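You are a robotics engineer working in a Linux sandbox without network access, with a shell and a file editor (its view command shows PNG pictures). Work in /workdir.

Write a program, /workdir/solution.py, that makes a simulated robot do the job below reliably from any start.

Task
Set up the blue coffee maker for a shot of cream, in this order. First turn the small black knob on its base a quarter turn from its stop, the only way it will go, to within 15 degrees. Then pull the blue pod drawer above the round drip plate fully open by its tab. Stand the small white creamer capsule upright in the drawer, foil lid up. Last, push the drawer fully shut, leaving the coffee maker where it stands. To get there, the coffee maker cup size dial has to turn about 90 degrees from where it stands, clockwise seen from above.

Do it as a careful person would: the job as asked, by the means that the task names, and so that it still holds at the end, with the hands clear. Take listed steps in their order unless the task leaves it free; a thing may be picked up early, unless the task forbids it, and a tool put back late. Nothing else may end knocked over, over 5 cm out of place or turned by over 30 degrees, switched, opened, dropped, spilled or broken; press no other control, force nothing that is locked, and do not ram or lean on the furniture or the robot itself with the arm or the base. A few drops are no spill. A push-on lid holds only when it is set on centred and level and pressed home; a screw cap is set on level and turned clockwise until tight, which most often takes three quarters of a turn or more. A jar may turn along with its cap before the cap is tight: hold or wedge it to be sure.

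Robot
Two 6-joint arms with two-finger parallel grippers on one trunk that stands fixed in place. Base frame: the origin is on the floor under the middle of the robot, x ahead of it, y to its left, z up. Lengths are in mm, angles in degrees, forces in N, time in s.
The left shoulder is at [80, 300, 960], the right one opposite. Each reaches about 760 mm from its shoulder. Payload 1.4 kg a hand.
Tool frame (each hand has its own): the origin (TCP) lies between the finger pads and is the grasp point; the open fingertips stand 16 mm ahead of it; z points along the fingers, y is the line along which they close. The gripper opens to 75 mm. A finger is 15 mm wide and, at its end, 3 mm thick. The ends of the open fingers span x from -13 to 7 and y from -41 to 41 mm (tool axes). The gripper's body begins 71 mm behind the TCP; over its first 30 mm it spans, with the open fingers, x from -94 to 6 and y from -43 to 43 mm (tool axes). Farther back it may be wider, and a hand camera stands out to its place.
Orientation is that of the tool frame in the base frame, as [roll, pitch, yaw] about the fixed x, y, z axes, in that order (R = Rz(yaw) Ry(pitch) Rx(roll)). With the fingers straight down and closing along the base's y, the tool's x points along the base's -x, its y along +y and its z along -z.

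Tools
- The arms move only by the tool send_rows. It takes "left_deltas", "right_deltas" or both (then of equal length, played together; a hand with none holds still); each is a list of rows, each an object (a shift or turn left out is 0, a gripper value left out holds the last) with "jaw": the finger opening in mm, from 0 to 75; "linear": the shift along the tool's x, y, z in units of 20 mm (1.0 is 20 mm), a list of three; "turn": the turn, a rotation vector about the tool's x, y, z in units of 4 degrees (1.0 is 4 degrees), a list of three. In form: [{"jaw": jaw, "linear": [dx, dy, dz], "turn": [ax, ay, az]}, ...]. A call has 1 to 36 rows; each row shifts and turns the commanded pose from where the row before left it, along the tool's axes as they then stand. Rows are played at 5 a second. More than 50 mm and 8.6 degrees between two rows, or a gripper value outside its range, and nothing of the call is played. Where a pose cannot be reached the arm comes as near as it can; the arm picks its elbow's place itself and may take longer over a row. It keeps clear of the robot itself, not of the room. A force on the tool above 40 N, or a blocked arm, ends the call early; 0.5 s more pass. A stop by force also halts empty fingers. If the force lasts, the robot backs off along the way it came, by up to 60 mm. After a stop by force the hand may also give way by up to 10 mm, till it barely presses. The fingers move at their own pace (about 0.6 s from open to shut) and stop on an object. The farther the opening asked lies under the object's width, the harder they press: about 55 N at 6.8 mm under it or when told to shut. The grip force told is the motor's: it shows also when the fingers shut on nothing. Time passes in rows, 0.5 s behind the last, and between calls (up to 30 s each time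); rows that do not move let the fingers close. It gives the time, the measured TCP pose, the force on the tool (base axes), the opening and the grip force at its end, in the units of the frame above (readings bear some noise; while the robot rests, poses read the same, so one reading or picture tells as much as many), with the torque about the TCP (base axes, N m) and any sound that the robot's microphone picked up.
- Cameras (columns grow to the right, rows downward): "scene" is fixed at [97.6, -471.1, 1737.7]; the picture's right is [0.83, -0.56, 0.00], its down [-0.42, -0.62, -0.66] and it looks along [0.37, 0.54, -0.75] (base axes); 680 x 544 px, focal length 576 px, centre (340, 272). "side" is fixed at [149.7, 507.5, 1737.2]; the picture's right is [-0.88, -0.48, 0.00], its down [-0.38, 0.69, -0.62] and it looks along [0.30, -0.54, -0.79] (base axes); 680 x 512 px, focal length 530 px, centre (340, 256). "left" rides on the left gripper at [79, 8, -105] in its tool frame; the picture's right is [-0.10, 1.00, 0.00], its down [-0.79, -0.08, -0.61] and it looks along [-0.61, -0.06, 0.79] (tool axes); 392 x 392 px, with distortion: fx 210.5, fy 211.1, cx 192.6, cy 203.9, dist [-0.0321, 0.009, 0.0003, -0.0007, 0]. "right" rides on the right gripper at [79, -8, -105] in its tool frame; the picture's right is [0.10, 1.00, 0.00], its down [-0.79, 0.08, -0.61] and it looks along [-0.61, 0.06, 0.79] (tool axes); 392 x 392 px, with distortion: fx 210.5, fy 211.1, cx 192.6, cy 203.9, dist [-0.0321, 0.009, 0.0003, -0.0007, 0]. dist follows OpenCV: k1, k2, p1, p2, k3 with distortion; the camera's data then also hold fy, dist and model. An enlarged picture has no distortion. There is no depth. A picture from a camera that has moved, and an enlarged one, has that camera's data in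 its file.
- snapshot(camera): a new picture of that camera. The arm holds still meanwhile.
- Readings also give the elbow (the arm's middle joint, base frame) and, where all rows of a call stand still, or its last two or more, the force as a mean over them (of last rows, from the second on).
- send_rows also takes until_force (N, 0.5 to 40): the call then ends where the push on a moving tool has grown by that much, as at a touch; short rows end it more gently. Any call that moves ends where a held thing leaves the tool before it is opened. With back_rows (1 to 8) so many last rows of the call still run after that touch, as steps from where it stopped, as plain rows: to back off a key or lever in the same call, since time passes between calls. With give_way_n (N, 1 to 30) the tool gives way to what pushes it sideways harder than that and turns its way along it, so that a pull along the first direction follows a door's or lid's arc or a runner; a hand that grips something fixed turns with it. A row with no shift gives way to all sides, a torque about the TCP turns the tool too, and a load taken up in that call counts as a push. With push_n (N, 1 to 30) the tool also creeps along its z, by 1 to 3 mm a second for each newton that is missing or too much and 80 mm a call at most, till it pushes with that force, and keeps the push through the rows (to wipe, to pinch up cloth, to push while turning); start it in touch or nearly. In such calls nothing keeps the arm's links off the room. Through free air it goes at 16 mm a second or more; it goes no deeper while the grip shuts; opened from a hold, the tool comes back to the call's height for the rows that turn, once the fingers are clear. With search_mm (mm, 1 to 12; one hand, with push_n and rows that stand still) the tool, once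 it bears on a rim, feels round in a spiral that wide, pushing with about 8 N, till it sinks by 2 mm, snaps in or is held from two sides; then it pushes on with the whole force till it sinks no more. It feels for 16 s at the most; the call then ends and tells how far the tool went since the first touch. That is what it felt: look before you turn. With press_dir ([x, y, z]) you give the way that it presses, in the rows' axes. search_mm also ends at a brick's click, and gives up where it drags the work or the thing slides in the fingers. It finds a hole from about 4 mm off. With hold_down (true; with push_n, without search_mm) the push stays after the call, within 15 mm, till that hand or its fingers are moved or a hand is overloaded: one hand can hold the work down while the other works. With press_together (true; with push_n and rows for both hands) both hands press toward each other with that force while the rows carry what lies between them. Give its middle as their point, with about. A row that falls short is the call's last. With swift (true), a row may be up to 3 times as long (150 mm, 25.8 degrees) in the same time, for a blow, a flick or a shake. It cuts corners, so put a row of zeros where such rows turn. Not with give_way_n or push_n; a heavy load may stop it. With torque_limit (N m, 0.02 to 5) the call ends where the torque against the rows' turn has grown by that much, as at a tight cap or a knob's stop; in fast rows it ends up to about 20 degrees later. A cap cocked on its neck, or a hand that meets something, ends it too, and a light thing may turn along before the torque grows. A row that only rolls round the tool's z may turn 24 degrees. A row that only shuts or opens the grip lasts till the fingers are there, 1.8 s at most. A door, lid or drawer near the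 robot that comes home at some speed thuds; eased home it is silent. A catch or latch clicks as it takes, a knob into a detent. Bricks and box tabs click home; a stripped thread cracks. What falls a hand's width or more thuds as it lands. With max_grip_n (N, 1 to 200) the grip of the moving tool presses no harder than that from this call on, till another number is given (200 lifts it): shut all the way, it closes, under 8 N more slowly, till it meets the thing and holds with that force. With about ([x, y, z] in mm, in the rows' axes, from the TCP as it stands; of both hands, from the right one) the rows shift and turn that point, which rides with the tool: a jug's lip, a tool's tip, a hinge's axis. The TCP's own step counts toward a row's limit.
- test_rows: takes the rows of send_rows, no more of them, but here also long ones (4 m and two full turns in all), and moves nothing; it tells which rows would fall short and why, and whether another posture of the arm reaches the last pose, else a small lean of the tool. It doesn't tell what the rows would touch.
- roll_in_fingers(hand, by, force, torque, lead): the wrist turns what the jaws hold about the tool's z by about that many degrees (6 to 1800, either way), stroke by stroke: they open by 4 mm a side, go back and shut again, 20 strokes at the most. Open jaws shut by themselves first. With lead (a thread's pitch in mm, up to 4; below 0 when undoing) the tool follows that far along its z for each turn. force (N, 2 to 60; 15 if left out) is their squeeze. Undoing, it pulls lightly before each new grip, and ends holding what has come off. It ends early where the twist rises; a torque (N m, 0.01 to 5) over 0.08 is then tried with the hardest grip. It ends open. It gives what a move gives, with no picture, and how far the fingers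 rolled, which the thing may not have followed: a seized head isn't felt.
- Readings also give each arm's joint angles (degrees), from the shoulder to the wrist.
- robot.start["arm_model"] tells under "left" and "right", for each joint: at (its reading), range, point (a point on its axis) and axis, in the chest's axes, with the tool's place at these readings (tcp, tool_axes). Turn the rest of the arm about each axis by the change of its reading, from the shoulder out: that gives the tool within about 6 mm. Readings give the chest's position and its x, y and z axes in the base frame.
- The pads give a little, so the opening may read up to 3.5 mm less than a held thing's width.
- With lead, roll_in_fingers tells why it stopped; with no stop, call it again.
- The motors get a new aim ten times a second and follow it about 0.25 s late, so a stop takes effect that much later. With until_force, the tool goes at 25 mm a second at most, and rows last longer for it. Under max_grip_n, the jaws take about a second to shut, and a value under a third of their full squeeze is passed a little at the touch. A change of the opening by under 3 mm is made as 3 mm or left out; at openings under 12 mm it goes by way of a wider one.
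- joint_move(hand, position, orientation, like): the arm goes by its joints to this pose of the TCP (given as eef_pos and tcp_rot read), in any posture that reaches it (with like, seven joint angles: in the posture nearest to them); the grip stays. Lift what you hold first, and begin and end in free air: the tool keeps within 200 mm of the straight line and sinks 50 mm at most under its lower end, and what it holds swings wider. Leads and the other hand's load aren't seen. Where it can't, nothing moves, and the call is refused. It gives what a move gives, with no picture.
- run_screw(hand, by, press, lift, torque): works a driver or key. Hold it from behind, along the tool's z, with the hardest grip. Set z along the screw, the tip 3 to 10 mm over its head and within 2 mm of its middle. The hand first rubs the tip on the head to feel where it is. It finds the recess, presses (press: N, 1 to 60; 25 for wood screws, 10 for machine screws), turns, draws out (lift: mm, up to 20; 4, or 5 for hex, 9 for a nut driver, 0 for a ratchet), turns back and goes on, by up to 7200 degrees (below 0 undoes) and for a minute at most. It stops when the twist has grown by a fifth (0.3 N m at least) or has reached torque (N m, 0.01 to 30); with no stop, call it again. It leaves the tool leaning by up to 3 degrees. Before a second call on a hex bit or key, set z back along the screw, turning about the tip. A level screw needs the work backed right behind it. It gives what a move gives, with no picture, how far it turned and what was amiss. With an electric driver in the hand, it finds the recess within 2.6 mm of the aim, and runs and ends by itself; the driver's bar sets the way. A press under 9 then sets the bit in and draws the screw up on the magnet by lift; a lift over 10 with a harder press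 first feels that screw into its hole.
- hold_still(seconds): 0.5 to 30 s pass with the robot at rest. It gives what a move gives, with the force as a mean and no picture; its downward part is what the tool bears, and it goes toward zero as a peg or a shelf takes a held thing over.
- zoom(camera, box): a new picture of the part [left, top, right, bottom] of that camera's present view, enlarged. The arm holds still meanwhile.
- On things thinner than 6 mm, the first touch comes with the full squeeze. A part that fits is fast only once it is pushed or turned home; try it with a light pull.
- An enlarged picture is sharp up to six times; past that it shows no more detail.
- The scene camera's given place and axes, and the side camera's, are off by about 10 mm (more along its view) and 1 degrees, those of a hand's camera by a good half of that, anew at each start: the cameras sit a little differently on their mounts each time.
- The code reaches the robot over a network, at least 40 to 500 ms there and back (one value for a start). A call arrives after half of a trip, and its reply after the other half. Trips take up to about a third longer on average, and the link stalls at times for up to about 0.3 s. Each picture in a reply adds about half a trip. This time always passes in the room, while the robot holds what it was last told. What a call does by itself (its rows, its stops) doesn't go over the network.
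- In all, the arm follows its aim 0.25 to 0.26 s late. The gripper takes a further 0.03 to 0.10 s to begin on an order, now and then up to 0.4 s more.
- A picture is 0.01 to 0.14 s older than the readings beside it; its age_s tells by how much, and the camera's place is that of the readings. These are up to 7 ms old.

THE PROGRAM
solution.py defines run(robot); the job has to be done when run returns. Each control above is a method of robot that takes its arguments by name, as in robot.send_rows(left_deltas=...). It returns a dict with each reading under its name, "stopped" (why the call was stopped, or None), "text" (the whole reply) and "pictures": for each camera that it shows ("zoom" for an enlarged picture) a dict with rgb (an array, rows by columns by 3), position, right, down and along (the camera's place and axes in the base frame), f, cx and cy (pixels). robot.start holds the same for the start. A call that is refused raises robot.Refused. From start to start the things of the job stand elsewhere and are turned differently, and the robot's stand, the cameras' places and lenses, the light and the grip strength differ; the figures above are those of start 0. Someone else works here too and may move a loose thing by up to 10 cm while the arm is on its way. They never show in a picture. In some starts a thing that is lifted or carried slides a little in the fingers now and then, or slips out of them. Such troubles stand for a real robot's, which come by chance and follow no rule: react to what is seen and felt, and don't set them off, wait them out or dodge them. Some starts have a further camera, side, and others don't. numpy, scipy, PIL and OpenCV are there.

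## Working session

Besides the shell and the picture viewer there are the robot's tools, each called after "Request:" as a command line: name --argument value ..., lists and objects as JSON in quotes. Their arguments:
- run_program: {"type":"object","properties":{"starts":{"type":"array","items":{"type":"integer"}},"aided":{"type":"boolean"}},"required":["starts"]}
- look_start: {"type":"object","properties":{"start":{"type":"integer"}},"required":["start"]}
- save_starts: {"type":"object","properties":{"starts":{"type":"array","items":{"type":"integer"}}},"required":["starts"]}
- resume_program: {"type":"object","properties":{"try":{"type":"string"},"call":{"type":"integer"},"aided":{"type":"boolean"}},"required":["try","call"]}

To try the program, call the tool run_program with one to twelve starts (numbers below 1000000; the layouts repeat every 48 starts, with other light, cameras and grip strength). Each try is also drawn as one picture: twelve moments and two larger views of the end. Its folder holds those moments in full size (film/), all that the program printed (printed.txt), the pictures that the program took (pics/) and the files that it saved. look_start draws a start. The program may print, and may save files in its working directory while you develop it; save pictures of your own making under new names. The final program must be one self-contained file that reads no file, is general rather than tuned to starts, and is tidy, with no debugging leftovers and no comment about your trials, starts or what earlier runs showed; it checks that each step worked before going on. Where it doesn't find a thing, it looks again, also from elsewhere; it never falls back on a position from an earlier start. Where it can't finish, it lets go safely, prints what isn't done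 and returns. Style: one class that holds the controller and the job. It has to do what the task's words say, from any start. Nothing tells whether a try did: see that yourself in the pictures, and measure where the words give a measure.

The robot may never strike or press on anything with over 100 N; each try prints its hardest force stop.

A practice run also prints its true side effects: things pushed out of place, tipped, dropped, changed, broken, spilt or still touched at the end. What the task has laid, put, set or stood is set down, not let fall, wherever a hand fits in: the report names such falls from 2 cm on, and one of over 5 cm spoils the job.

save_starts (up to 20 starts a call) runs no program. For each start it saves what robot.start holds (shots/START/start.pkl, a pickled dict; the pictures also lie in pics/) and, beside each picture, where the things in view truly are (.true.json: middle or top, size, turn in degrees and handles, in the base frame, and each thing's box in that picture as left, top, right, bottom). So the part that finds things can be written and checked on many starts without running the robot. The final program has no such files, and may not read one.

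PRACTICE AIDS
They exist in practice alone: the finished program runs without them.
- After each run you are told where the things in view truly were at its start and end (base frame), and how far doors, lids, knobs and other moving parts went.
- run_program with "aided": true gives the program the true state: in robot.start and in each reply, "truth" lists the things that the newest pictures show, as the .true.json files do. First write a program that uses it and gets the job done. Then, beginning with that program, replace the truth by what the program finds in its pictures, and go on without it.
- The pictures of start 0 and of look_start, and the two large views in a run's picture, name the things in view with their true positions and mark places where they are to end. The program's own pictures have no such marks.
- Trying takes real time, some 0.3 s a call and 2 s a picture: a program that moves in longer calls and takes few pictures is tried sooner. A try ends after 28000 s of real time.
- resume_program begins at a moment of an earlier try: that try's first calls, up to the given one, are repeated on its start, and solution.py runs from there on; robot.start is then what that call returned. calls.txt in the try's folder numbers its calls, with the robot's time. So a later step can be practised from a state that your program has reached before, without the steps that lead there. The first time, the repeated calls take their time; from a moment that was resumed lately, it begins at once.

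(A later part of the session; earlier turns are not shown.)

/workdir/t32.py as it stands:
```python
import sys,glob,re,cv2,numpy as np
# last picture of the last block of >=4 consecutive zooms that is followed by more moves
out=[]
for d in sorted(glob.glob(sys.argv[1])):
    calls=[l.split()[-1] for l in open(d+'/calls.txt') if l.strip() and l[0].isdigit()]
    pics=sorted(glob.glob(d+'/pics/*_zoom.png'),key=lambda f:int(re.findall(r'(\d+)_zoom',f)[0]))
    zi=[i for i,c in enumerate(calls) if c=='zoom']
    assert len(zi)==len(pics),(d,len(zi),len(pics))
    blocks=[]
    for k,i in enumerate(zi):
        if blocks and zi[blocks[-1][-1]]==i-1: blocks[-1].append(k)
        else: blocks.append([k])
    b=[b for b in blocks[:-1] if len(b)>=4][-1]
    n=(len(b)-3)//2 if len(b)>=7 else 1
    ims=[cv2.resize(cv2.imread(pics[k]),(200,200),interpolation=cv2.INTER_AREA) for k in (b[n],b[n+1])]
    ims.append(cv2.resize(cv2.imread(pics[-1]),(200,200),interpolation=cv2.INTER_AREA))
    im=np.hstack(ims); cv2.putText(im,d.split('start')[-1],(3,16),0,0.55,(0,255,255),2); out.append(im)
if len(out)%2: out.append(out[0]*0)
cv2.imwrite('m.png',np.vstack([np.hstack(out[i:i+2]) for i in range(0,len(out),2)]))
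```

Request:
run_program --starts '[1459,1510,1560,1610,1659,1710,1759,1809,1859,1908,1957,2006]'

```text
start 1459: the program ran to its end; ended at 192 s after 132 calls; force stops 0; side effects: none; picture: runs/032_start1459/film.png
truly, at the start (base frame, mm): coffee maker cup size dial middle [619.0, 99.0, 997.0], turned to 0.0 degrees (shut 0.0, open 120.0); coffee maker pod drawer middle [660.0, 58.0, 1119.0], slid to 0.0 (shut 0.0, open 95.0); plain creamer cup middle [556.0, -60.0, 962.0], turned 132.0 degrees; sideboard drawer middle [631.0, 255.0, 804.0], slid to 0.0 (shut 0.0, open 254.0); silicone bar mat middle [675.0, 275.0, 951.0], turned 0.0 degrees; mug middle [639.0, 500.0, 1002.0], turned 0.0 degrees; coffee maker brew button middle [609.0, 26.0, 989.0], slid to -0.0 (shut 0.0, open 3.0); mug middle [745.0, 382.0, 1001.0], turned -75.0 degrees
truly, at the end (base frame, mm): coffee maker cup size dial middle [619.0, 100.0, 997.0], turned to 89.7 degrees (shut 0.0, open 120.0); coffee maker pod drawer middle [660.0, 58.0, 1119.0], slid to 0.0 (shut 0.0, open 95.0); plain creamer cup middle [683.0, 55.0, 1124.0], turned 138.0 degrees; sideboard drawer middle [631.0, 255.0, 804.0], slid to 0.0 (shut 0.0, open 254.0); silicone bar mat middle [675.0, 275.0, 951.0], turned 0.0 degrees; mug middle [639.0, 500.0, 1002.0], turned 0.0 degrees; coffee maker brew button middle [609.0, 27.0, 989.0], slid to -0.0 (shut 0.0, open 3.0); mug middle [745.0, 382.0, 1001.0], turned -75.0 degrees
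truly, parts that move: coffee maker cup size dial turns from 0 (shut) to 120 (open) degrees: 0 at the start, 0 to 89.7 on the way, 89.7 at the end; coffee maker pod drawer slides from 0 (shut) to 95 (open) mm: 0 at the start, 0 to 95 on the way, 0 at the end; sideboard drawer slides from 0 (shut) to 254 (open) mm: 0 at the start, 0 to 0 on the way, 0 at the end; coffee maker brew button slides from 0 (shut) to 3 (open) mm: -0 at the start, -0 to -0 on the way, -0 at the end; coffee maker water lid turns from 0 (shut) to 100 (open) degrees: -0 at the start, -0 to -0 on the way, -0 at the end; air conditioner front grille turns from 0 (shut) to 85 (open) degrees: -0 at the start, -0 to -0 on the way, -0 at the end

start 1510: the program ran to its end; ended at 191 s after 128 calls; force stops 0; side effects: none; picture: runs/032_start1510/film.png
truly, at the start (base frame, mm): coffee maker cup size dial middle [569.0, 149.0, 997.0], turned to 0.0 degrees (shut 0.0, open 120.0); coffee maker pod drawer middle [610.0, 108.0, 1119.0], slid to 0.0 (shut 0.0, open 95.0); plain creamer cup middle [524.0, -40.0, 962.0], turned -52.0 degrees; sideboard drawer middle [581.0, 305.0, 804.0], slid to 0.0 (shut 0.0, open 254.0); silicone bar mat middle [625.0, 325.0, 951.0], turned 0.0 degrees; coffee maker brew button middle [559.0, 76.0, 989.0], slid to -0.0 (shut 0.0, open 3.0); mug middle [589.0, 550.0, 1002.0], turned 0.0 degrees; mug middle [695.0, 432.0, 1001.0], turned -75.0 degrees
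truly, at the end (base frame, mm): coffee maker cup size dial middle [569.0, 150.0, 997.0], turned to 89.4 degrees (shut 0.0, open 120.0); coffee maker pod drawer middle [610.0, 108.0, 1119.0], slid to 0.0 (shut 0.0, open 95.0); plain creamer cup middle [629.0, 106.0, 1124.0], turned -36.0 degrees; sideboard drawer middle [581.0, 305.0, 804.0], slid to 0.0 (shut 0.0, open 254.0); silicone bar mat middle [625.0, 325.0, 951.0], turned 0.0 degrees; coffee maker brew button middle [559.0, 76.0, 989.0], slid to -0.0 (shut 0.0, open 3.0); mug middle [589.0, 550.0, 1002.0], turned 0.0 degrees; mug middle [695.0, 432.0, 1001.0], turned -75.0 degrees
truly, parts that move: coffee maker cup size dial turns from 0 (shut) to 120 (open) degrees: 0 at the start, 0 to 89.4 on the way, 89.4 at the end; coffee maker pod drawer slides from 0 (shut) to 95 (open) mm: 0 at the start, 0 to 95 on the way, 0 at the end; sideboard drawer slides from 0 (shut) to 254 (open) mm: 0 at the start, 0 to 0 on the way, 0 at the end; coffee maker brew button slides from 0 (shut) to 3 (open) mm: -0 at the start, -0 to -0 on the way, -0 at the end; coffee maker water lid turns from 0 (shut) to 100 (open) degrees: -0 at the start, -0 to -0 on the way, -0 at the end; air conditioner front grille turns from 0 (shut) to 85 (open) degrees: -0 at the start, -0 to -0 on the way, -0 at the end

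start 1560: the program ran to its end; ended at 216 s after 135 calls; force stops 0; side effects: none; picture: runs/032_start1560/film.png
truly, at the start (base frame, mm): coffee maker cup size dial middle [569.0, 49.0, 997.0], turned to 0.0 degrees (shut 0.0, open 120.0); coffee maker pod drawer middle [610.0, 8.0, 1119.0], slid to 0.0 (shut 0.0, open 95.0); plain creamer cup middle [519.0, -117.0, 962.0], turned 1.0 degrees; sideboard drawer middle [581.0, 205.0, 804.0], slid to 0.0 (shut 0.0, open 254.0); mug middle [589.0, 450.0, 1002.0], turned 0.0 degrees; silicone bar mat middle [625.0, 225.0, 951.0], turned 0.0 degrees; coffee maker brew button middle [559.0, -24.0, 989.0], slid to -0.0 (shut 0.0, open 3.0); mug middle [695.0, 332.0, 1001.0], turned -75.0 degrees; coffee maker middle [641.0, 4.0, 1088.0], turned -97.0 degrees
truly, at the end (base frame, mm): coffee maker cup size dial middle [569.0, 50.0, 997.0], turned to 89.8 degrees (shut 0.0, open 120.0); coffee maker pod drawer middle [610.0, 8.0, 1119.0], slid to 0.0 (shut 0.0, open 95.0); plain creamer cup middle [629.0, 5.0, 1124.0], turned -24.0 degrees; sideboard drawer middle [581.0, 205.0, 804.0], slid to 0.0 (shut 0.0, open 254.0); mug middle [589.0, 450.0, 1002.0], turned 0.0 degrees; silicone bar mat middle [625.0, 225.0, 951.0], turned 0.0 degrees; coffee maker brew button middle [559.0, -24.0, 989.0], slid to -0.0 (shut 0.0, open 3.0); mug middle [695.0, 332.0, 1001.0], turned -75.0 degrees; coffee maker middle [641.0, 4.0, 1088.0], turned -97.0 degrees
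truly, parts that move: coffee maker cup size dial turns from 0 (shut) to 120 (open) degrees: 0 at the start, 0 to 89.8 on the way, 89.8 at the end; coffee maker pod drawer slides from 0 (shut) to 95 (open) mm: 0 at the start, 0 to 94.9 on the way, 0 at the end; sideboard drawer slides from 0 (shut) to 254 (open) mm: 0 at the start, 0 to 0 on the way, 0 at the end; coffee maker brew button slides from 0 (shut) to 3 (open) mm: -0 at the start, -0 to -0 on the way, -0 at the end; coffee maker water lid turns from 0 (shut) to 100 (open) degrees: -0 at the start, -0 to -0 on the way, -0 at the end; air conditioner front grille turns from 0 (shut) to 85 (open) degrees: -0 at the start, -0 to -0 on the way, -0 at the end

start 1610: the program ran to its end; ended at 226 s after 159 calls; force stops 0; side effects: none; picture: runs/032_start1610/film.png
truly, at the start (base frame, mm): coffee maker cup size dial middle [669.0, 99.0, 997.0], turned to 0.0 degrees (shut 0.0, open 120.0); coffee maker pod drawer middle [710.0, 58.0, 1119.0], slid to 0.0 (shut 0.0, open 95.0); plain creamer cup middle [598.0, -27.0, 962.0], turned -8.0 degrees; sideboard drawer middle [681.0, 255.0, 804.0], slid to 0.0 (shut 0.0, open 254.0); silicone bar mat middle [725.0, 275.0, 951.0], turned 0.0 degrees; mug middle [689.0, 500.0, 1002.0], turned 0.0 degrees; coffee maker brew button middle [659.0, 26.0, 989.0], slid to -0.0 (shut 0.0, open 3.0); mug middle [795.0, 382.0, 1001.0], turned -75.0 degrees
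truly, at the end (base frame, mm): coffee maker cup size dial middle [669.0, 100.0, 997.0], turned to 89.6 degrees (shut 0.0, open 120.0); coffee maker pod drawer middle [710.0, 58.0, 1119.0], slid to 0.0 (shut 0.0, open 95.0); plain creamer cup middle [733.0, 56.0, 1124.0], turned 6.0 degrees; sideboard drawer middle [681.0, 255.0, 804.0], slid to 0.0 (shut 0.0, open 254.0); silicone bar mat middle [725.0, 275.0, 951.0], turned 0.0 degrees; mug middle [689.0, 500.0, 1002.0], turned 0.0 degrees; coffee maker brew button middle [659.0, 27.0, 989.0], slid to -0.0 (shut 0.0, open 3.0); mug middle [795.0, 382.0, 1001.0], turned -75.0 degrees
truly, parts that move: coffee maker cup size dial turns from 0 (shut) to 120 (open) degrees: 0 at the start, 0 to 89.6 on the way, 89.6 at the end; coffee maker pod drawer slides from 0 (shut) to 95 (open) mm: 0 at the start, 0 to 95 on the way, 0 at the end; sideboard drawer slides from 0 (shut) to 254 (open) mm: 0 at the start, 0 to 0 on the way, 0 at the end; coffee maker brew button slides from 0 (shut) to 3 (open) mm: -0 at the start, -0 to -0 on the way, -0 at the end; coffee maker water lid turns from 0 (shut) to 100 (open) degrees: -0 at the start, -0 to -0 on the way, -0 at the end; air conditioner front grille turns from 0 (shut) to 85 (open) degrees: -0 at the start, -0 to -0 on the way, -0 at the end

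start 1659: the program ran to its end; ended at 228 s after 162 calls; force stops 0; side effects: none; picture: runs/032_start1659/film.png
truly, at the start (base frame, mm): coffee maker cup size dial middle [619.0, 99.0, 997.0], turned to 0.0 degrees (shut 0.0, open 120.0); coffee maker pod drawer middle [660.0, 58.0, 1119.0], slid to 0.0 (shut 0.0, open 95.0); plain creamer cup middle [703.0, -108.0, 962.0], turned 158.0 degrees; sideboard drawer middle [631.0, 255.0, 804.0], slid to 0.0 (shut 0.0, open 254.0); silicone bar mat middle [675.0, 275.0, 951.0], turned 0.0 degrees; mug middle [639.0, 500.0, 1002.0], turned 0.0 degrees; coffee maker brew button middle [609.0, 26.0, 989.0], slid to -0.0 (shut 0.0, open 3.0); mug middle [745.0, 382.0, 1001.0], turned -75.0 degrees
truly, at the end (base frame, mm): coffee maker cup size dial middle [619.0, 99.0, 997.0], turned to 90.1 degrees (shut 0.0, open 120.0); coffee maker pod drawer middle [660.0, 58.0, 1119.0], slid to 0.0 (shut 0.0, open 95.0); plain creamer cup middle [680.0, 55.0, 1124.0], turned 170.0 degrees; sideboard drawer middle [631.0, 255.0, 804.0], slid to 0.0 (shut 0.0, open 254.0); silicone bar mat middle [675.0, 275.0, 951.0], turned 0.0 degrees; mug middle [639.0, 500.0, 1002.0], turned 0.0 degrees; coffee maker brew button middle [608.0, 26.0, 989.0], slid to -0.0 (shut 0.0, open 3.0); mug middle [745.0, 382.0, 1001.0], turned -75.0 degrees
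truly, parts that move: coffee maker cup size dial turns from 0 (shut) to 120 (open) degrees: 0 at the start, 0 to 90.1 on the way, 90.1 at the end; coffee maker pod drawer slides from 0 (shut) to 95 (open) mm: 0 at the start, 0 to 95 on the way, 0 at the end; sideboard drawer slides from 0 (shut) to 254 (open) mm: 0 at the start, 0 to 0 on the way, 0 at the end; coffee maker brew button slides from 0 (shut) to 3 (open) mm: -0 at the start, -0 to -0 on the way, -0 at the end; coffee maker water lid turns from 0 (shut) to 100 (open) degrees: -0 at the start, -0 to -0 on the way, -0 at the end; air conditioner front grille turns from 0 (shut) to 85 (open) degrees: -0 at the start, -0 to -0 on the way, -0 at the end

start 1710: the program ran to its end; ended at 192 s after 135 calls; force stops 0; side effects: none; picture: runs/032_start1710/film.png
truly, at the start (base frame, mm): coffee maker cup size dial middle [569.0, 149.0, 997.0], turned to 0.0 degrees (shut 0.0, open 120.0); coffee maker pod drawer middle [610.0, 108.0, 1119.0], slid to 0.0 (shut 0.0, open 95.0); plain creamer cup middle [647.0, -19.0, 962.0], turned -161.0 degrees; sideboard drawer middle [581.0, 305.0, 804.0], slid to 0.0 (shut 0.0, open 254.0); silicone bar mat middle [625.0, 325.0, 951.0], turned 0.0 degrees; coffee maker brew button middle [559.0, 76.0, 989.0], slid to -0.0 (shut 0.0, open 3.0); mug middle [589.0, 550.0, 1002.0], turned 0.0 degrees; mug middle [695.0, 432.0, 1001.0], turned -75.0 degrees
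truly, at the end (base frame, mm): coffee maker cup size dial middle [569.0, 149.0, 997.0], turned to 89.6 degrees (shut 0.0, open 120.0); coffee maker pod drawer middle [610.0, 108.0, 1119.0], slid to 0.0 (shut 0.0, open 95.0); plain creamer cup middle [633.0, 105.0, 1124.0], turned -168.0 degrees; sideboard drawer middle [581.0, 305.0, 804.0], slid to 0.0 (shut 0.0, open 254.0); silicone bar mat middle [625.0, 325.0, 951.0], turned 0.0 degrees; coffee maker brew button middle [559.0, 76.0, 989.0], slid to -0.0 (shut 0.0, open 3.0); mug middle [589.0, 550.0, 1002.0], turned 0.0 degrees; mug middle [695.0, 432.0, 1001.0], turned -75.0 degrees
truly, parts that move: coffee maker cup size dial turns from 0 (shut) to 120 (open) degrees: 0 at the start, 0 to 89.6 on the way, 89.6 at the end; coffee maker pod drawer slides from 0 (shut) to 95 (open) mm: 0 at the start, 0 to 95 on the way, 0 at the end; sideboard drawer slides from 0 (shut) to 254 (open) mm: 0 at the start, 0 to 0 on the way, 0 at the end; coffee maker brew button slides from 0 (shut) to 3 (open) mm: -0 at the start, -0 to -0 on the way, -0 at the end; coffee maker water lid turns from 0 (shut) to 100 (open) degrees: -0 at the start, -0 to -0 on the way, -0 at the end; air conditioner front grille turns from 0 (shut) to 85 (open) degrees: -0 at the start, -0 to -0 on the way, -0 at the end

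start 1759: the program ran to its end; ended at 196 s after 145 calls; force stops 0; side effects: none; picture: runs/032_start1759/film.png
truly, at the start (base frame, mm): coffee maker cup size dial middle [569.0, 149.0, 997.0], turned to 0.0 degrees (shut 0.0, open 120.0); coffee maker pod drawer middle [610.0, 108.0, 1119.0], slid to 0.0 (shut 0.0, open 95.0); plain creamer cup middle [634.0, -14.0, 962.0], turned 67.0 degrees; sideboard drawer middle [581.0, 305.0, 804.0], slid to 0.0 (shut 0.0, open 254.0); silicone bar mat middle [625.0, 325.0, 951.0], turned 0.0 degrees; coffee maker brew button middle [559.0, 76.0, 989.0], slid to -0.0 (shut 0.0, open 3.0); mug middle [589.0, 550.0, 1002.0], turned 0.0 degrees; mug middle [695.0, 432.0, 1001.0], turned -75.0 degrees
truly, at the end (base frame, mm): coffee maker cup size dial middle [569.0, 151.0, 997.0], turned to 90.4 degrees (shut 0.0, open 120.0); coffee maker pod drawer middle [610.0, 109.0, 1119.0], slid to 0.0 (shut 0.0, open 95.0); plain creamer cup middle [630.0, 105.0, 1124.0], turned 77.0 degrees; sideboard drawer middle [581.0, 305.0, 804.0], slid to 0.0 (shut 0.0, open 254.0); silicone bar mat middle [625.0, 325.0, 951.0], turned 0.0 degrees; coffee maker brew button middle [559.0, 78.0, 989.0], slid to -0.0 (shut 0.0, open 3.0); mug middle [589.0, 550.0, 1002.0], turned 0.0 degrees; mug middle [695.0, 432.0, 1001.0], turned -75.0 degrees
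truly, parts that move: coffee maker cup size dial turns from 0 (shut) to 120 (open) degrees: 0 at the start, 0 to 90.4 on the way, 90.4 at the end; coffee maker pod drawer slides from 0 (shut) to 95 (open) mm: 0 at the start, 0 to 95 on the way, 0 at the end; sideboard drawer slides from 0 (shut) to 254 (open) mm: 0 at the start, 0 to 0 on the way, 0 at the end; coffee maker brew button slides from 0 (shut) to 3 (open) mm: -0 at the start, -0 to -0 on the way, -0 at the end; coffee maker water lid turns from 0 (shut) to 100 (open) degrees: -0 at the start, -0 to -0 on the way, -0 at the end; air conditioner front grille turns from 0 (shut) to 85 (open) degrees: -0 at the start, -0 to -0 on the way, -0 at the end

start 1809: the program ran to its end; ended at 230 s after 163 calls; force stops 0; side effects: none; picture: runs/032_start1809/film.png
truly, at the start (base frame, mm): coffee maker cup size dial middle [619.0, 99.0, 997.0], turned to 0.0 degrees (shut 0.0, open 120.0); coffee maker pod drawer middle [660.0, 58.0, 1119.0], slid to 0.0 (shut 0.0, open 95.0); plain creamer cup middle [722.0, -97.0, 962.0], turned 177.0 degrees; sideboard drawer middle [631.0, 255.0, 804.0], slid to 0.0 (shut 0.0, open 254.0); silicone bar mat middle [675.0, 275.0, 951.0], turned 0.0 degrees; mug middle [639.0, 500.0, 1002.0], turned 0.0 degrees; coffee maker brew button middle [609.0, 26.0, 989.0], slid to -0.0 (shut 0.0, open 3.0); mug middle [745.0, 382.0, 1001.0], turned -75.0 degrees
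truly, at the end (base frame, mm): coffee maker cup size dial middle [618.0, 99.0, 997.0], turned to 90.5 degrees (shut 0.0, open 120.0); coffee maker pod drawer middle [660.0, 58.0, 1119.0], slid to 0.0 (shut 0.0, open 95.0); plain creamer cup middle [680.0, 55.0, 1124.0], turned -163.0 degrees; sideboard drawer middle [631.0, 255.0, 804.0], slid to 0.0 (shut 0.0, open 254.0); silicone bar mat middle [675.0, 275.0, 951.0], turned 0.0 degrees; mug middle [639.0, 500.0, 1002.0], turned 0.0 degrees; coffee maker brew button middle [609.0, 26.0, 989.0], slid to -0.0 (shut 0.0, open 3.0); mug middle [745.0, 382.0, 1001.0], turned -75.0 degrees
truly, parts that move: coffee maker cup size dial turns from 0 (shut) to 120 (open) degrees: 0 at the start, 0 to 90.5 on the way, 90.5 at the end; coffee maker pod drawer slides from 0 (shut) to 95 (open) mm: 0 at the start, 0 to 95 on the way, 0 at the end; sideboard drawer slides from 0 (shut) to 254 (open) mm: 0 at the start, 0 to 0 on the way, 0 at the end; coffee maker brew button slides from 0 (shut) to 3 (open) mm: -0 at the start, -0 to -0 on the way, -0 at the end; coffee maker water lid turns from 0 (shut) to 100 (open) degrees: -0 at the start, -0 to -0 on the way, -0 at the end; air conditioner front grille turns from 0 (shut) to 85 (open) degrees: -0 at the start, -0 to -0 on the way, -0 at the end

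start 1859: the program ran to its end; ended at 229 s after 132 calls; force stops 0; side effects: none; picture: runs/032_start1859/film.png
truly, at the start (base frame, mm): coffee maker cup size dial middle [619.0, 99.0, 997.0], turned to 0.0 degrees (shut 0.0, open 120.0); coffee maker pod drawer middle [660.0, 58.0, 1119.0], slid to 0.0 (shut 0.0, open 95.0); plain creamer cup middle [543.0, -101.0, 962.0], turned -87.0 degrees; sideboard drawer middle [631.0, 255.0, 804.0], slid to 0.0 (shut 0.0, open 254.0); silicone bar mat middle [675.0, 275.0, 951.0], turned 0.0 degrees; mug middle [639.0, 500.0, 1002.0], turned 0.0 degrees; coffee maker brew button middle [609.0, 26.0, 989.0], slid to -0.0 (shut 0.0, open 3.0); mug middle [745.0, 382.0, 1001.0], turned -75.0 degrees
truly, at the end (base frame, mm): coffee maker cup size dial middle [619.0, 99.0, 997.0], turned to 90.4 degrees (shut 0.0, open 120.0); coffee maker pod drawer middle [660.0, 58.0, 1119.0], slid to 0.0 (shut 0.0, open 95.0); plain creamer cup middle [674.0, 57.0, 1124.0], turned -56.0 degrees; sideboard drawer middle [631.0, 255.0, 804.0], slid to 0.0 (shut 0.0, open 254.0); silicone bar mat middle [675.0, 275.0, 951.0], turned 0.0 degrees; mug middle [639.0, 500.0, 1002.0], turned 0.0 degrees; coffee maker brew button middle [609.0, 26.0, 989.0], slid to -0.0 (shut 0.0, open 3.0); mug middle [745.0, 382.0, 1001.0], turned -75.0 degrees
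truly, parts that move: coffee maker cup size dial turns from 0 (shut) to 120 (open) degrees: 0 at the start, 0 to 90.4 on the way, 90.4 at the end; coffee maker pod drawer slides from 0 (shut) to 95 (open) mm: 0 at the start, 0 to 95 on the way, 0 at the end; sideboard drawer slides from 0 (shut) to 254 (open) mm: 0 at the start, 0 to 0 on the way, 0 at the end; coffee maker brew button slides from 0 (shut) to 3 (open) mm: -0 at the start, -0 to -0 on the way, -0 at the end; coffee maker water lid turns from 0 (shut) to 100 (open) degrees: -0 at the start, -0 to -0 on the way, -0 at the end; air conditioner front grille turns from 0 (shut) to 85 (open) degrees: -0 at the start, -0 to -0 on the way, -0 at the end

start 1908: the program ran to its end; ended at 200 s after 150 calls; force stops 0; side effects: none; picture: runs/032_start1908/film.png
truly, at the start (base frame, mm): coffee maker cup size dial middle [619.0, 149.0, 997.0], turned to 0.0 degrees (shut 0.0, open 120.0); coffee maker pod drawer middle [660.0, 108.0, 1119.0], slid to 0.0 (shut 0.0, open 95.0); plain creamer cup middle [637.0, -15.0, 962.0], turned 3.0 degrees; sideboard drawer middle [631.0, 305.0, 804.0], slid to 0.0 (shut 0.0, open 254.0); silicone bar mat middle [675.0, 325.0, 951.0], turned 0.0 degrees; coffee maker brew button middle [609.0, 76.0, 989.0], slid to -0.0 (shut 0.0, open 3.0); mug middle [639.0, 550.0, 1002.0], turned 0.0 degrees; mug middle [745.0, 432.0, 1001.0], turned -75.0 degrees; coffee maker middle [691.0, 104.0, 1088.0], turned -97.0 degrees
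truly, at the end (base frame, mm): coffee maker cup size dial middle [618.0, 149.0, 997.0], turned to 89.8 degrees (shut 0.0, open 120.0); coffee maker pod drawer middle [660.0, 108.0, 1119.0], slid to 0.0 (shut 0.0, open 95.0); plain creamer cup middle [679.0, 106.0, 1124.0], turned 4.0 degrees; sideboard drawer middle [631.0, 305.0, 804.0], slid to 0.0 (shut 0.0, open 254.0); silicone bar mat middle [675.0, 325.0, 951.0], turned 0.0 degrees; coffee maker brew button middle [608.0, 76.0, 989.0], slid to -0.0 (shut 0.0, open 3.0); mug middle [639.0, 550.0, 1002.0], turned 0.0 degrees; mug middle [745.0, 432.0, 1001.0], turned -75.0 degrees; coffee maker middle [691.0, 104.0, 1088.0], turned -97.0 degrees
truly, parts that move: coffee maker cup size dial turns from 0 (shut) to 120 (open) degrees: 0 at the start, 0 to 89.8 on the way, 89.8 at the end; coffee maker pod drawer slides from 0 (shut) to 95 (open) mm: 0 at the start, 0 to 95 on the way, 0 at the end; sideboard drawer slides from 0 (shut) to 254 (open) mm: 0 at the start, 0 to 0 on the way, 0 at the end; coffee maker brew button slides from 0 (shut) to 3 (open) mm: -0 at the start, -0 to -0 on the way, -0 at the end; coffee maker water lid turns from 0 (shut) to 100 (open) degrees: -0 at the start, -0 to -0 on the way, -0 at the end; air conditioner front grille turns from 0 (shut) to 85 (open) degrees: -0 at the start, -0 to -0 on the way, -0 at the end

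start 1957: the program ran to its end; ended at 213 s after 132 calls; force stops 0; side effects: none; picture: runs/032_start1957/film.png
truly, at the start (base frame, mm): coffee maker cup size dial middle [619.0, 49.0, 997.0], turned to 0.0 degrees (shut 0.0, open 120.0); coffee maker pod drawer middle [660.0, 8.0, 1119.0], slid to 0.0 (shut 0.0, open 95.0); plain creamer cup middle [566.0, -164.0, 962.0], turned -103.0 degrees; sideboard drawer middle [631.0, 205.0, 804.0], slid to 0.0 (shut 0.0, open 254.0); mug middle [639.0, 450.0, 1002.0], turned 0.0 degrees; silicone bar mat middle [675.0, 225.0, 951.0], turned 0.0 degrees; coffee maker brew button middle [609.0, -24.0, 989.0], slid to -0.0 (shut 0.0, open 3.0); mug middle [745.0, 332.0, 1001.0], turned -75.0 degrees; quail figurine middle [733.0, 550.0, 1025.0], turned 170.0 degrees
truly, at the end (base frame, mm): coffee maker cup size dial middle [619.0, 49.0, 997.0], turned to 89.6 degrees (shut 0.0, open 120.0); coffee maker pod drawer middle [660.0, 8.0, 1119.0], slid to 0.0 (shut 0.0, open 95.0); plain creamer cup middle [684.0, 6.0, 1124.0], turned -117.0 degrees; inside of the coffee maker pod drawer top [680.0, 5.0, 1111.0], turned -97.0 degrees; sideboard drawer middle [631.0, 205.0, 804.0], slid to 0.0 (shut 0.0, open 254.0); mug middle [639.0, 450.0, 1002.0], turned 0.0 degrees; silicone bar mat middle [675.0, 225.0, 951.0], turned 0.0 degrees; coffee maker brew button middle [609.0, -24.0, 989.0], slid to -0.0 (shut 0.0, open 3.0); mug middle [745.0, 332.0, 1001.0], turned -75.0 degrees; quail figurine middle [733.0, 550.0, 1025.0], turned 170.0 degrees
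truly, parts that move: coffee maker cup size dial turns from 0 (shut) to 120 (open) degrees: 0 at the start, 0 to 89.6 on the way, 89.6 at the end; coffee maker pod drawer slides from 0 (shut) to 95 (open) mm: 0 at the start, 0 to 95 on the way, 0 at the end; sideboard drawer slides from 0 (shut) to 254 (open) mm: 0 at the start, 0 to 0 on the way, 0 at the end; coffee maker brew button slides from 0 (shut) to 3 (open) mm: -0 at the start, -0 to -0 on the way, -0 at the end; coffee maker water lid turns from 0 (shut) to 100 (open) degrees: -0 at the start, -0 to -0 on the way, -0 at the end; air conditioner front grille turns from 0 (shut) to 85 (open) degrees: -0 at the start, -0 to -0 on the way, -0 at the end

start 2006: the program ran to its end; ended at 193 s after 138 calls; force stops 0; side effects: none; picture: runs/032_start2006/film.png
truly, at the start (base frame, mm): coffee maker cup size dial middle [569.0, 99.0, 997.0], turned to 0.0 degrees (shut 0.0, open 120.0); coffee maker pod drawer middle [610.0, 58.0, 1119.0], slid to 0.0 (shut 0.0, open 95.0); plain creamer cup middle [614.0, -92.0, 962.0], turned -14.0 degrees; sideboard drawer middle [581.0, 255.0, 804.0], slid to 0.0 (shut 0.0, open 254.0); silicone bar mat middle [625.0, 275.0, 951.0], turned 0.0 degrees; mug middle [589.0, 500.0, 1002.0], turned 0.0 degrees; coffee maker brew button middle [559.0, 26.0, 989.0], slid to -0.0 (shut 0.0, open 3.0); mug middle [695.0, 382.0, 1001.0], turned -75.0 degrees
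truly, at the end (base frame, mm): coffee maker cup size dial middle [569.0, 99.0, 997.0], turned to 90.1 degrees (shut 0.0, open 120.0); coffee maker pod drawer middle [610.0, 58.0, 1119.0], slid to 0.1 (shut 0.0, open 95.0); plain creamer cup middle [634.0, 54.0, 1124.0], turned -33.0 degrees; sideboard drawer middle [581.0, 255.0, 804.0], slid to 0.0 (shut 0.0, open 254.0); silicone bar mat middle [625.0, 275.0, 951.0], turned 0.0 degrees; mug middle [589.0, 500.0, 1002.0], turned 0.0 degrees; coffee maker brew button middle [559.0, 26.0, 989.0], slid to -0.0 (shut 0.0, open 3.0); mug middle [695.0, 382.0, 1001.0], turned -75.0 degrees
truly, parts that move: coffee maker cup size dial turns from 0 (shut) to 120 (open) degrees: 0 at the start, 0 to 90.1 on the way, 90.1 at the end; coffee maker pod drawer slides from 0 (shut) to 95 (open) mm: 0 at the start, 0 to 95 on the way, 0.1 at the end; sideboard drawer slides from 0 (shut) to 254 (open) mm: 0 at the start, 0 to 0 on the way, 0 at the end; coffee maker brew button slides from 0 (shut) to 3 (open) mm: -0 at the start, -0 to -0 on the way, -0 at the end; coffee maker water lid turns from 0 (shut) to 100 (open) degrees: -0 at the start, -0 to -0 on the way, -0 at the end; air conditioner front grille turns from 0 (shut) to 85 (open) degrees: -0 at the start, -0 to -0 on the way, -0 at the end
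```

```bash
cd /workdir && cp solution.py solution_v3.py; cat runs/032_*/printed.txt | wc -c; python3 t32.py 'runs/032_*'; cmp solution.py runs/032_start2006/solution.py && echo same; grep -nE "^class |open\(|truth|pickle|print\(|imwrite|TODO" solution.py; python3 -m pyflakes solution.py 2>&1 | head
```

```text
0
same
603:def shows_print(view, camera):
642:class CoffeeJob:
1033:                if found.quality > 0.55 and shows_print(close, found.camera):
1362:            print(f"Not done: {'; '.join(step[0] for step in steps)}. Reason: {error}.")
1366:            print(f"The hands are not clear of the work. Reason: {error}.")
python3.13: No module named pyflakes
```

View /workdir/m.png

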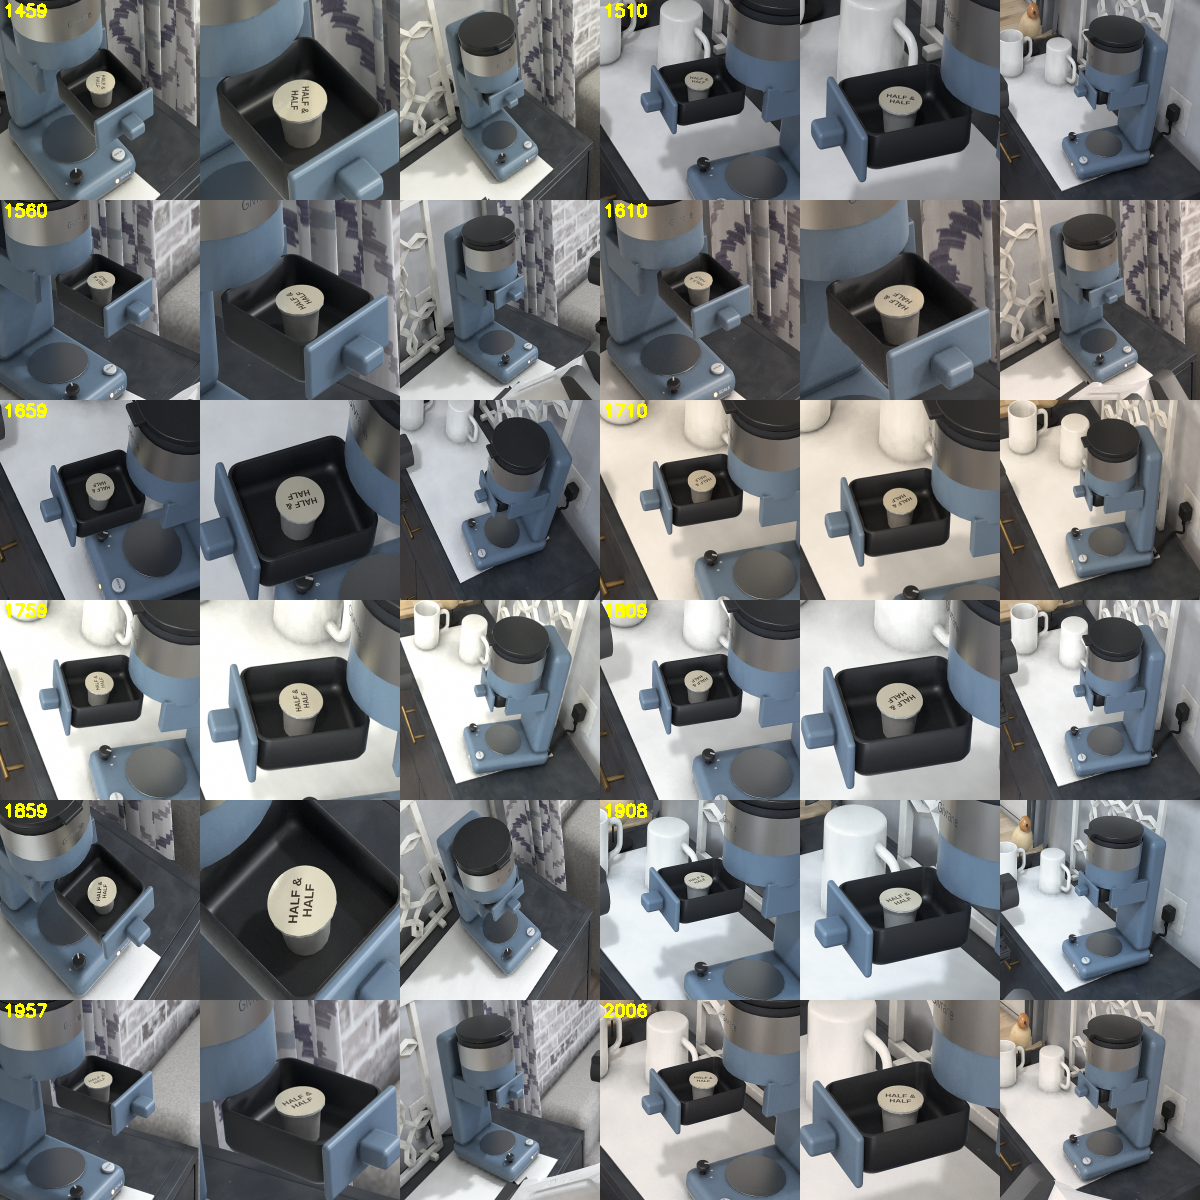

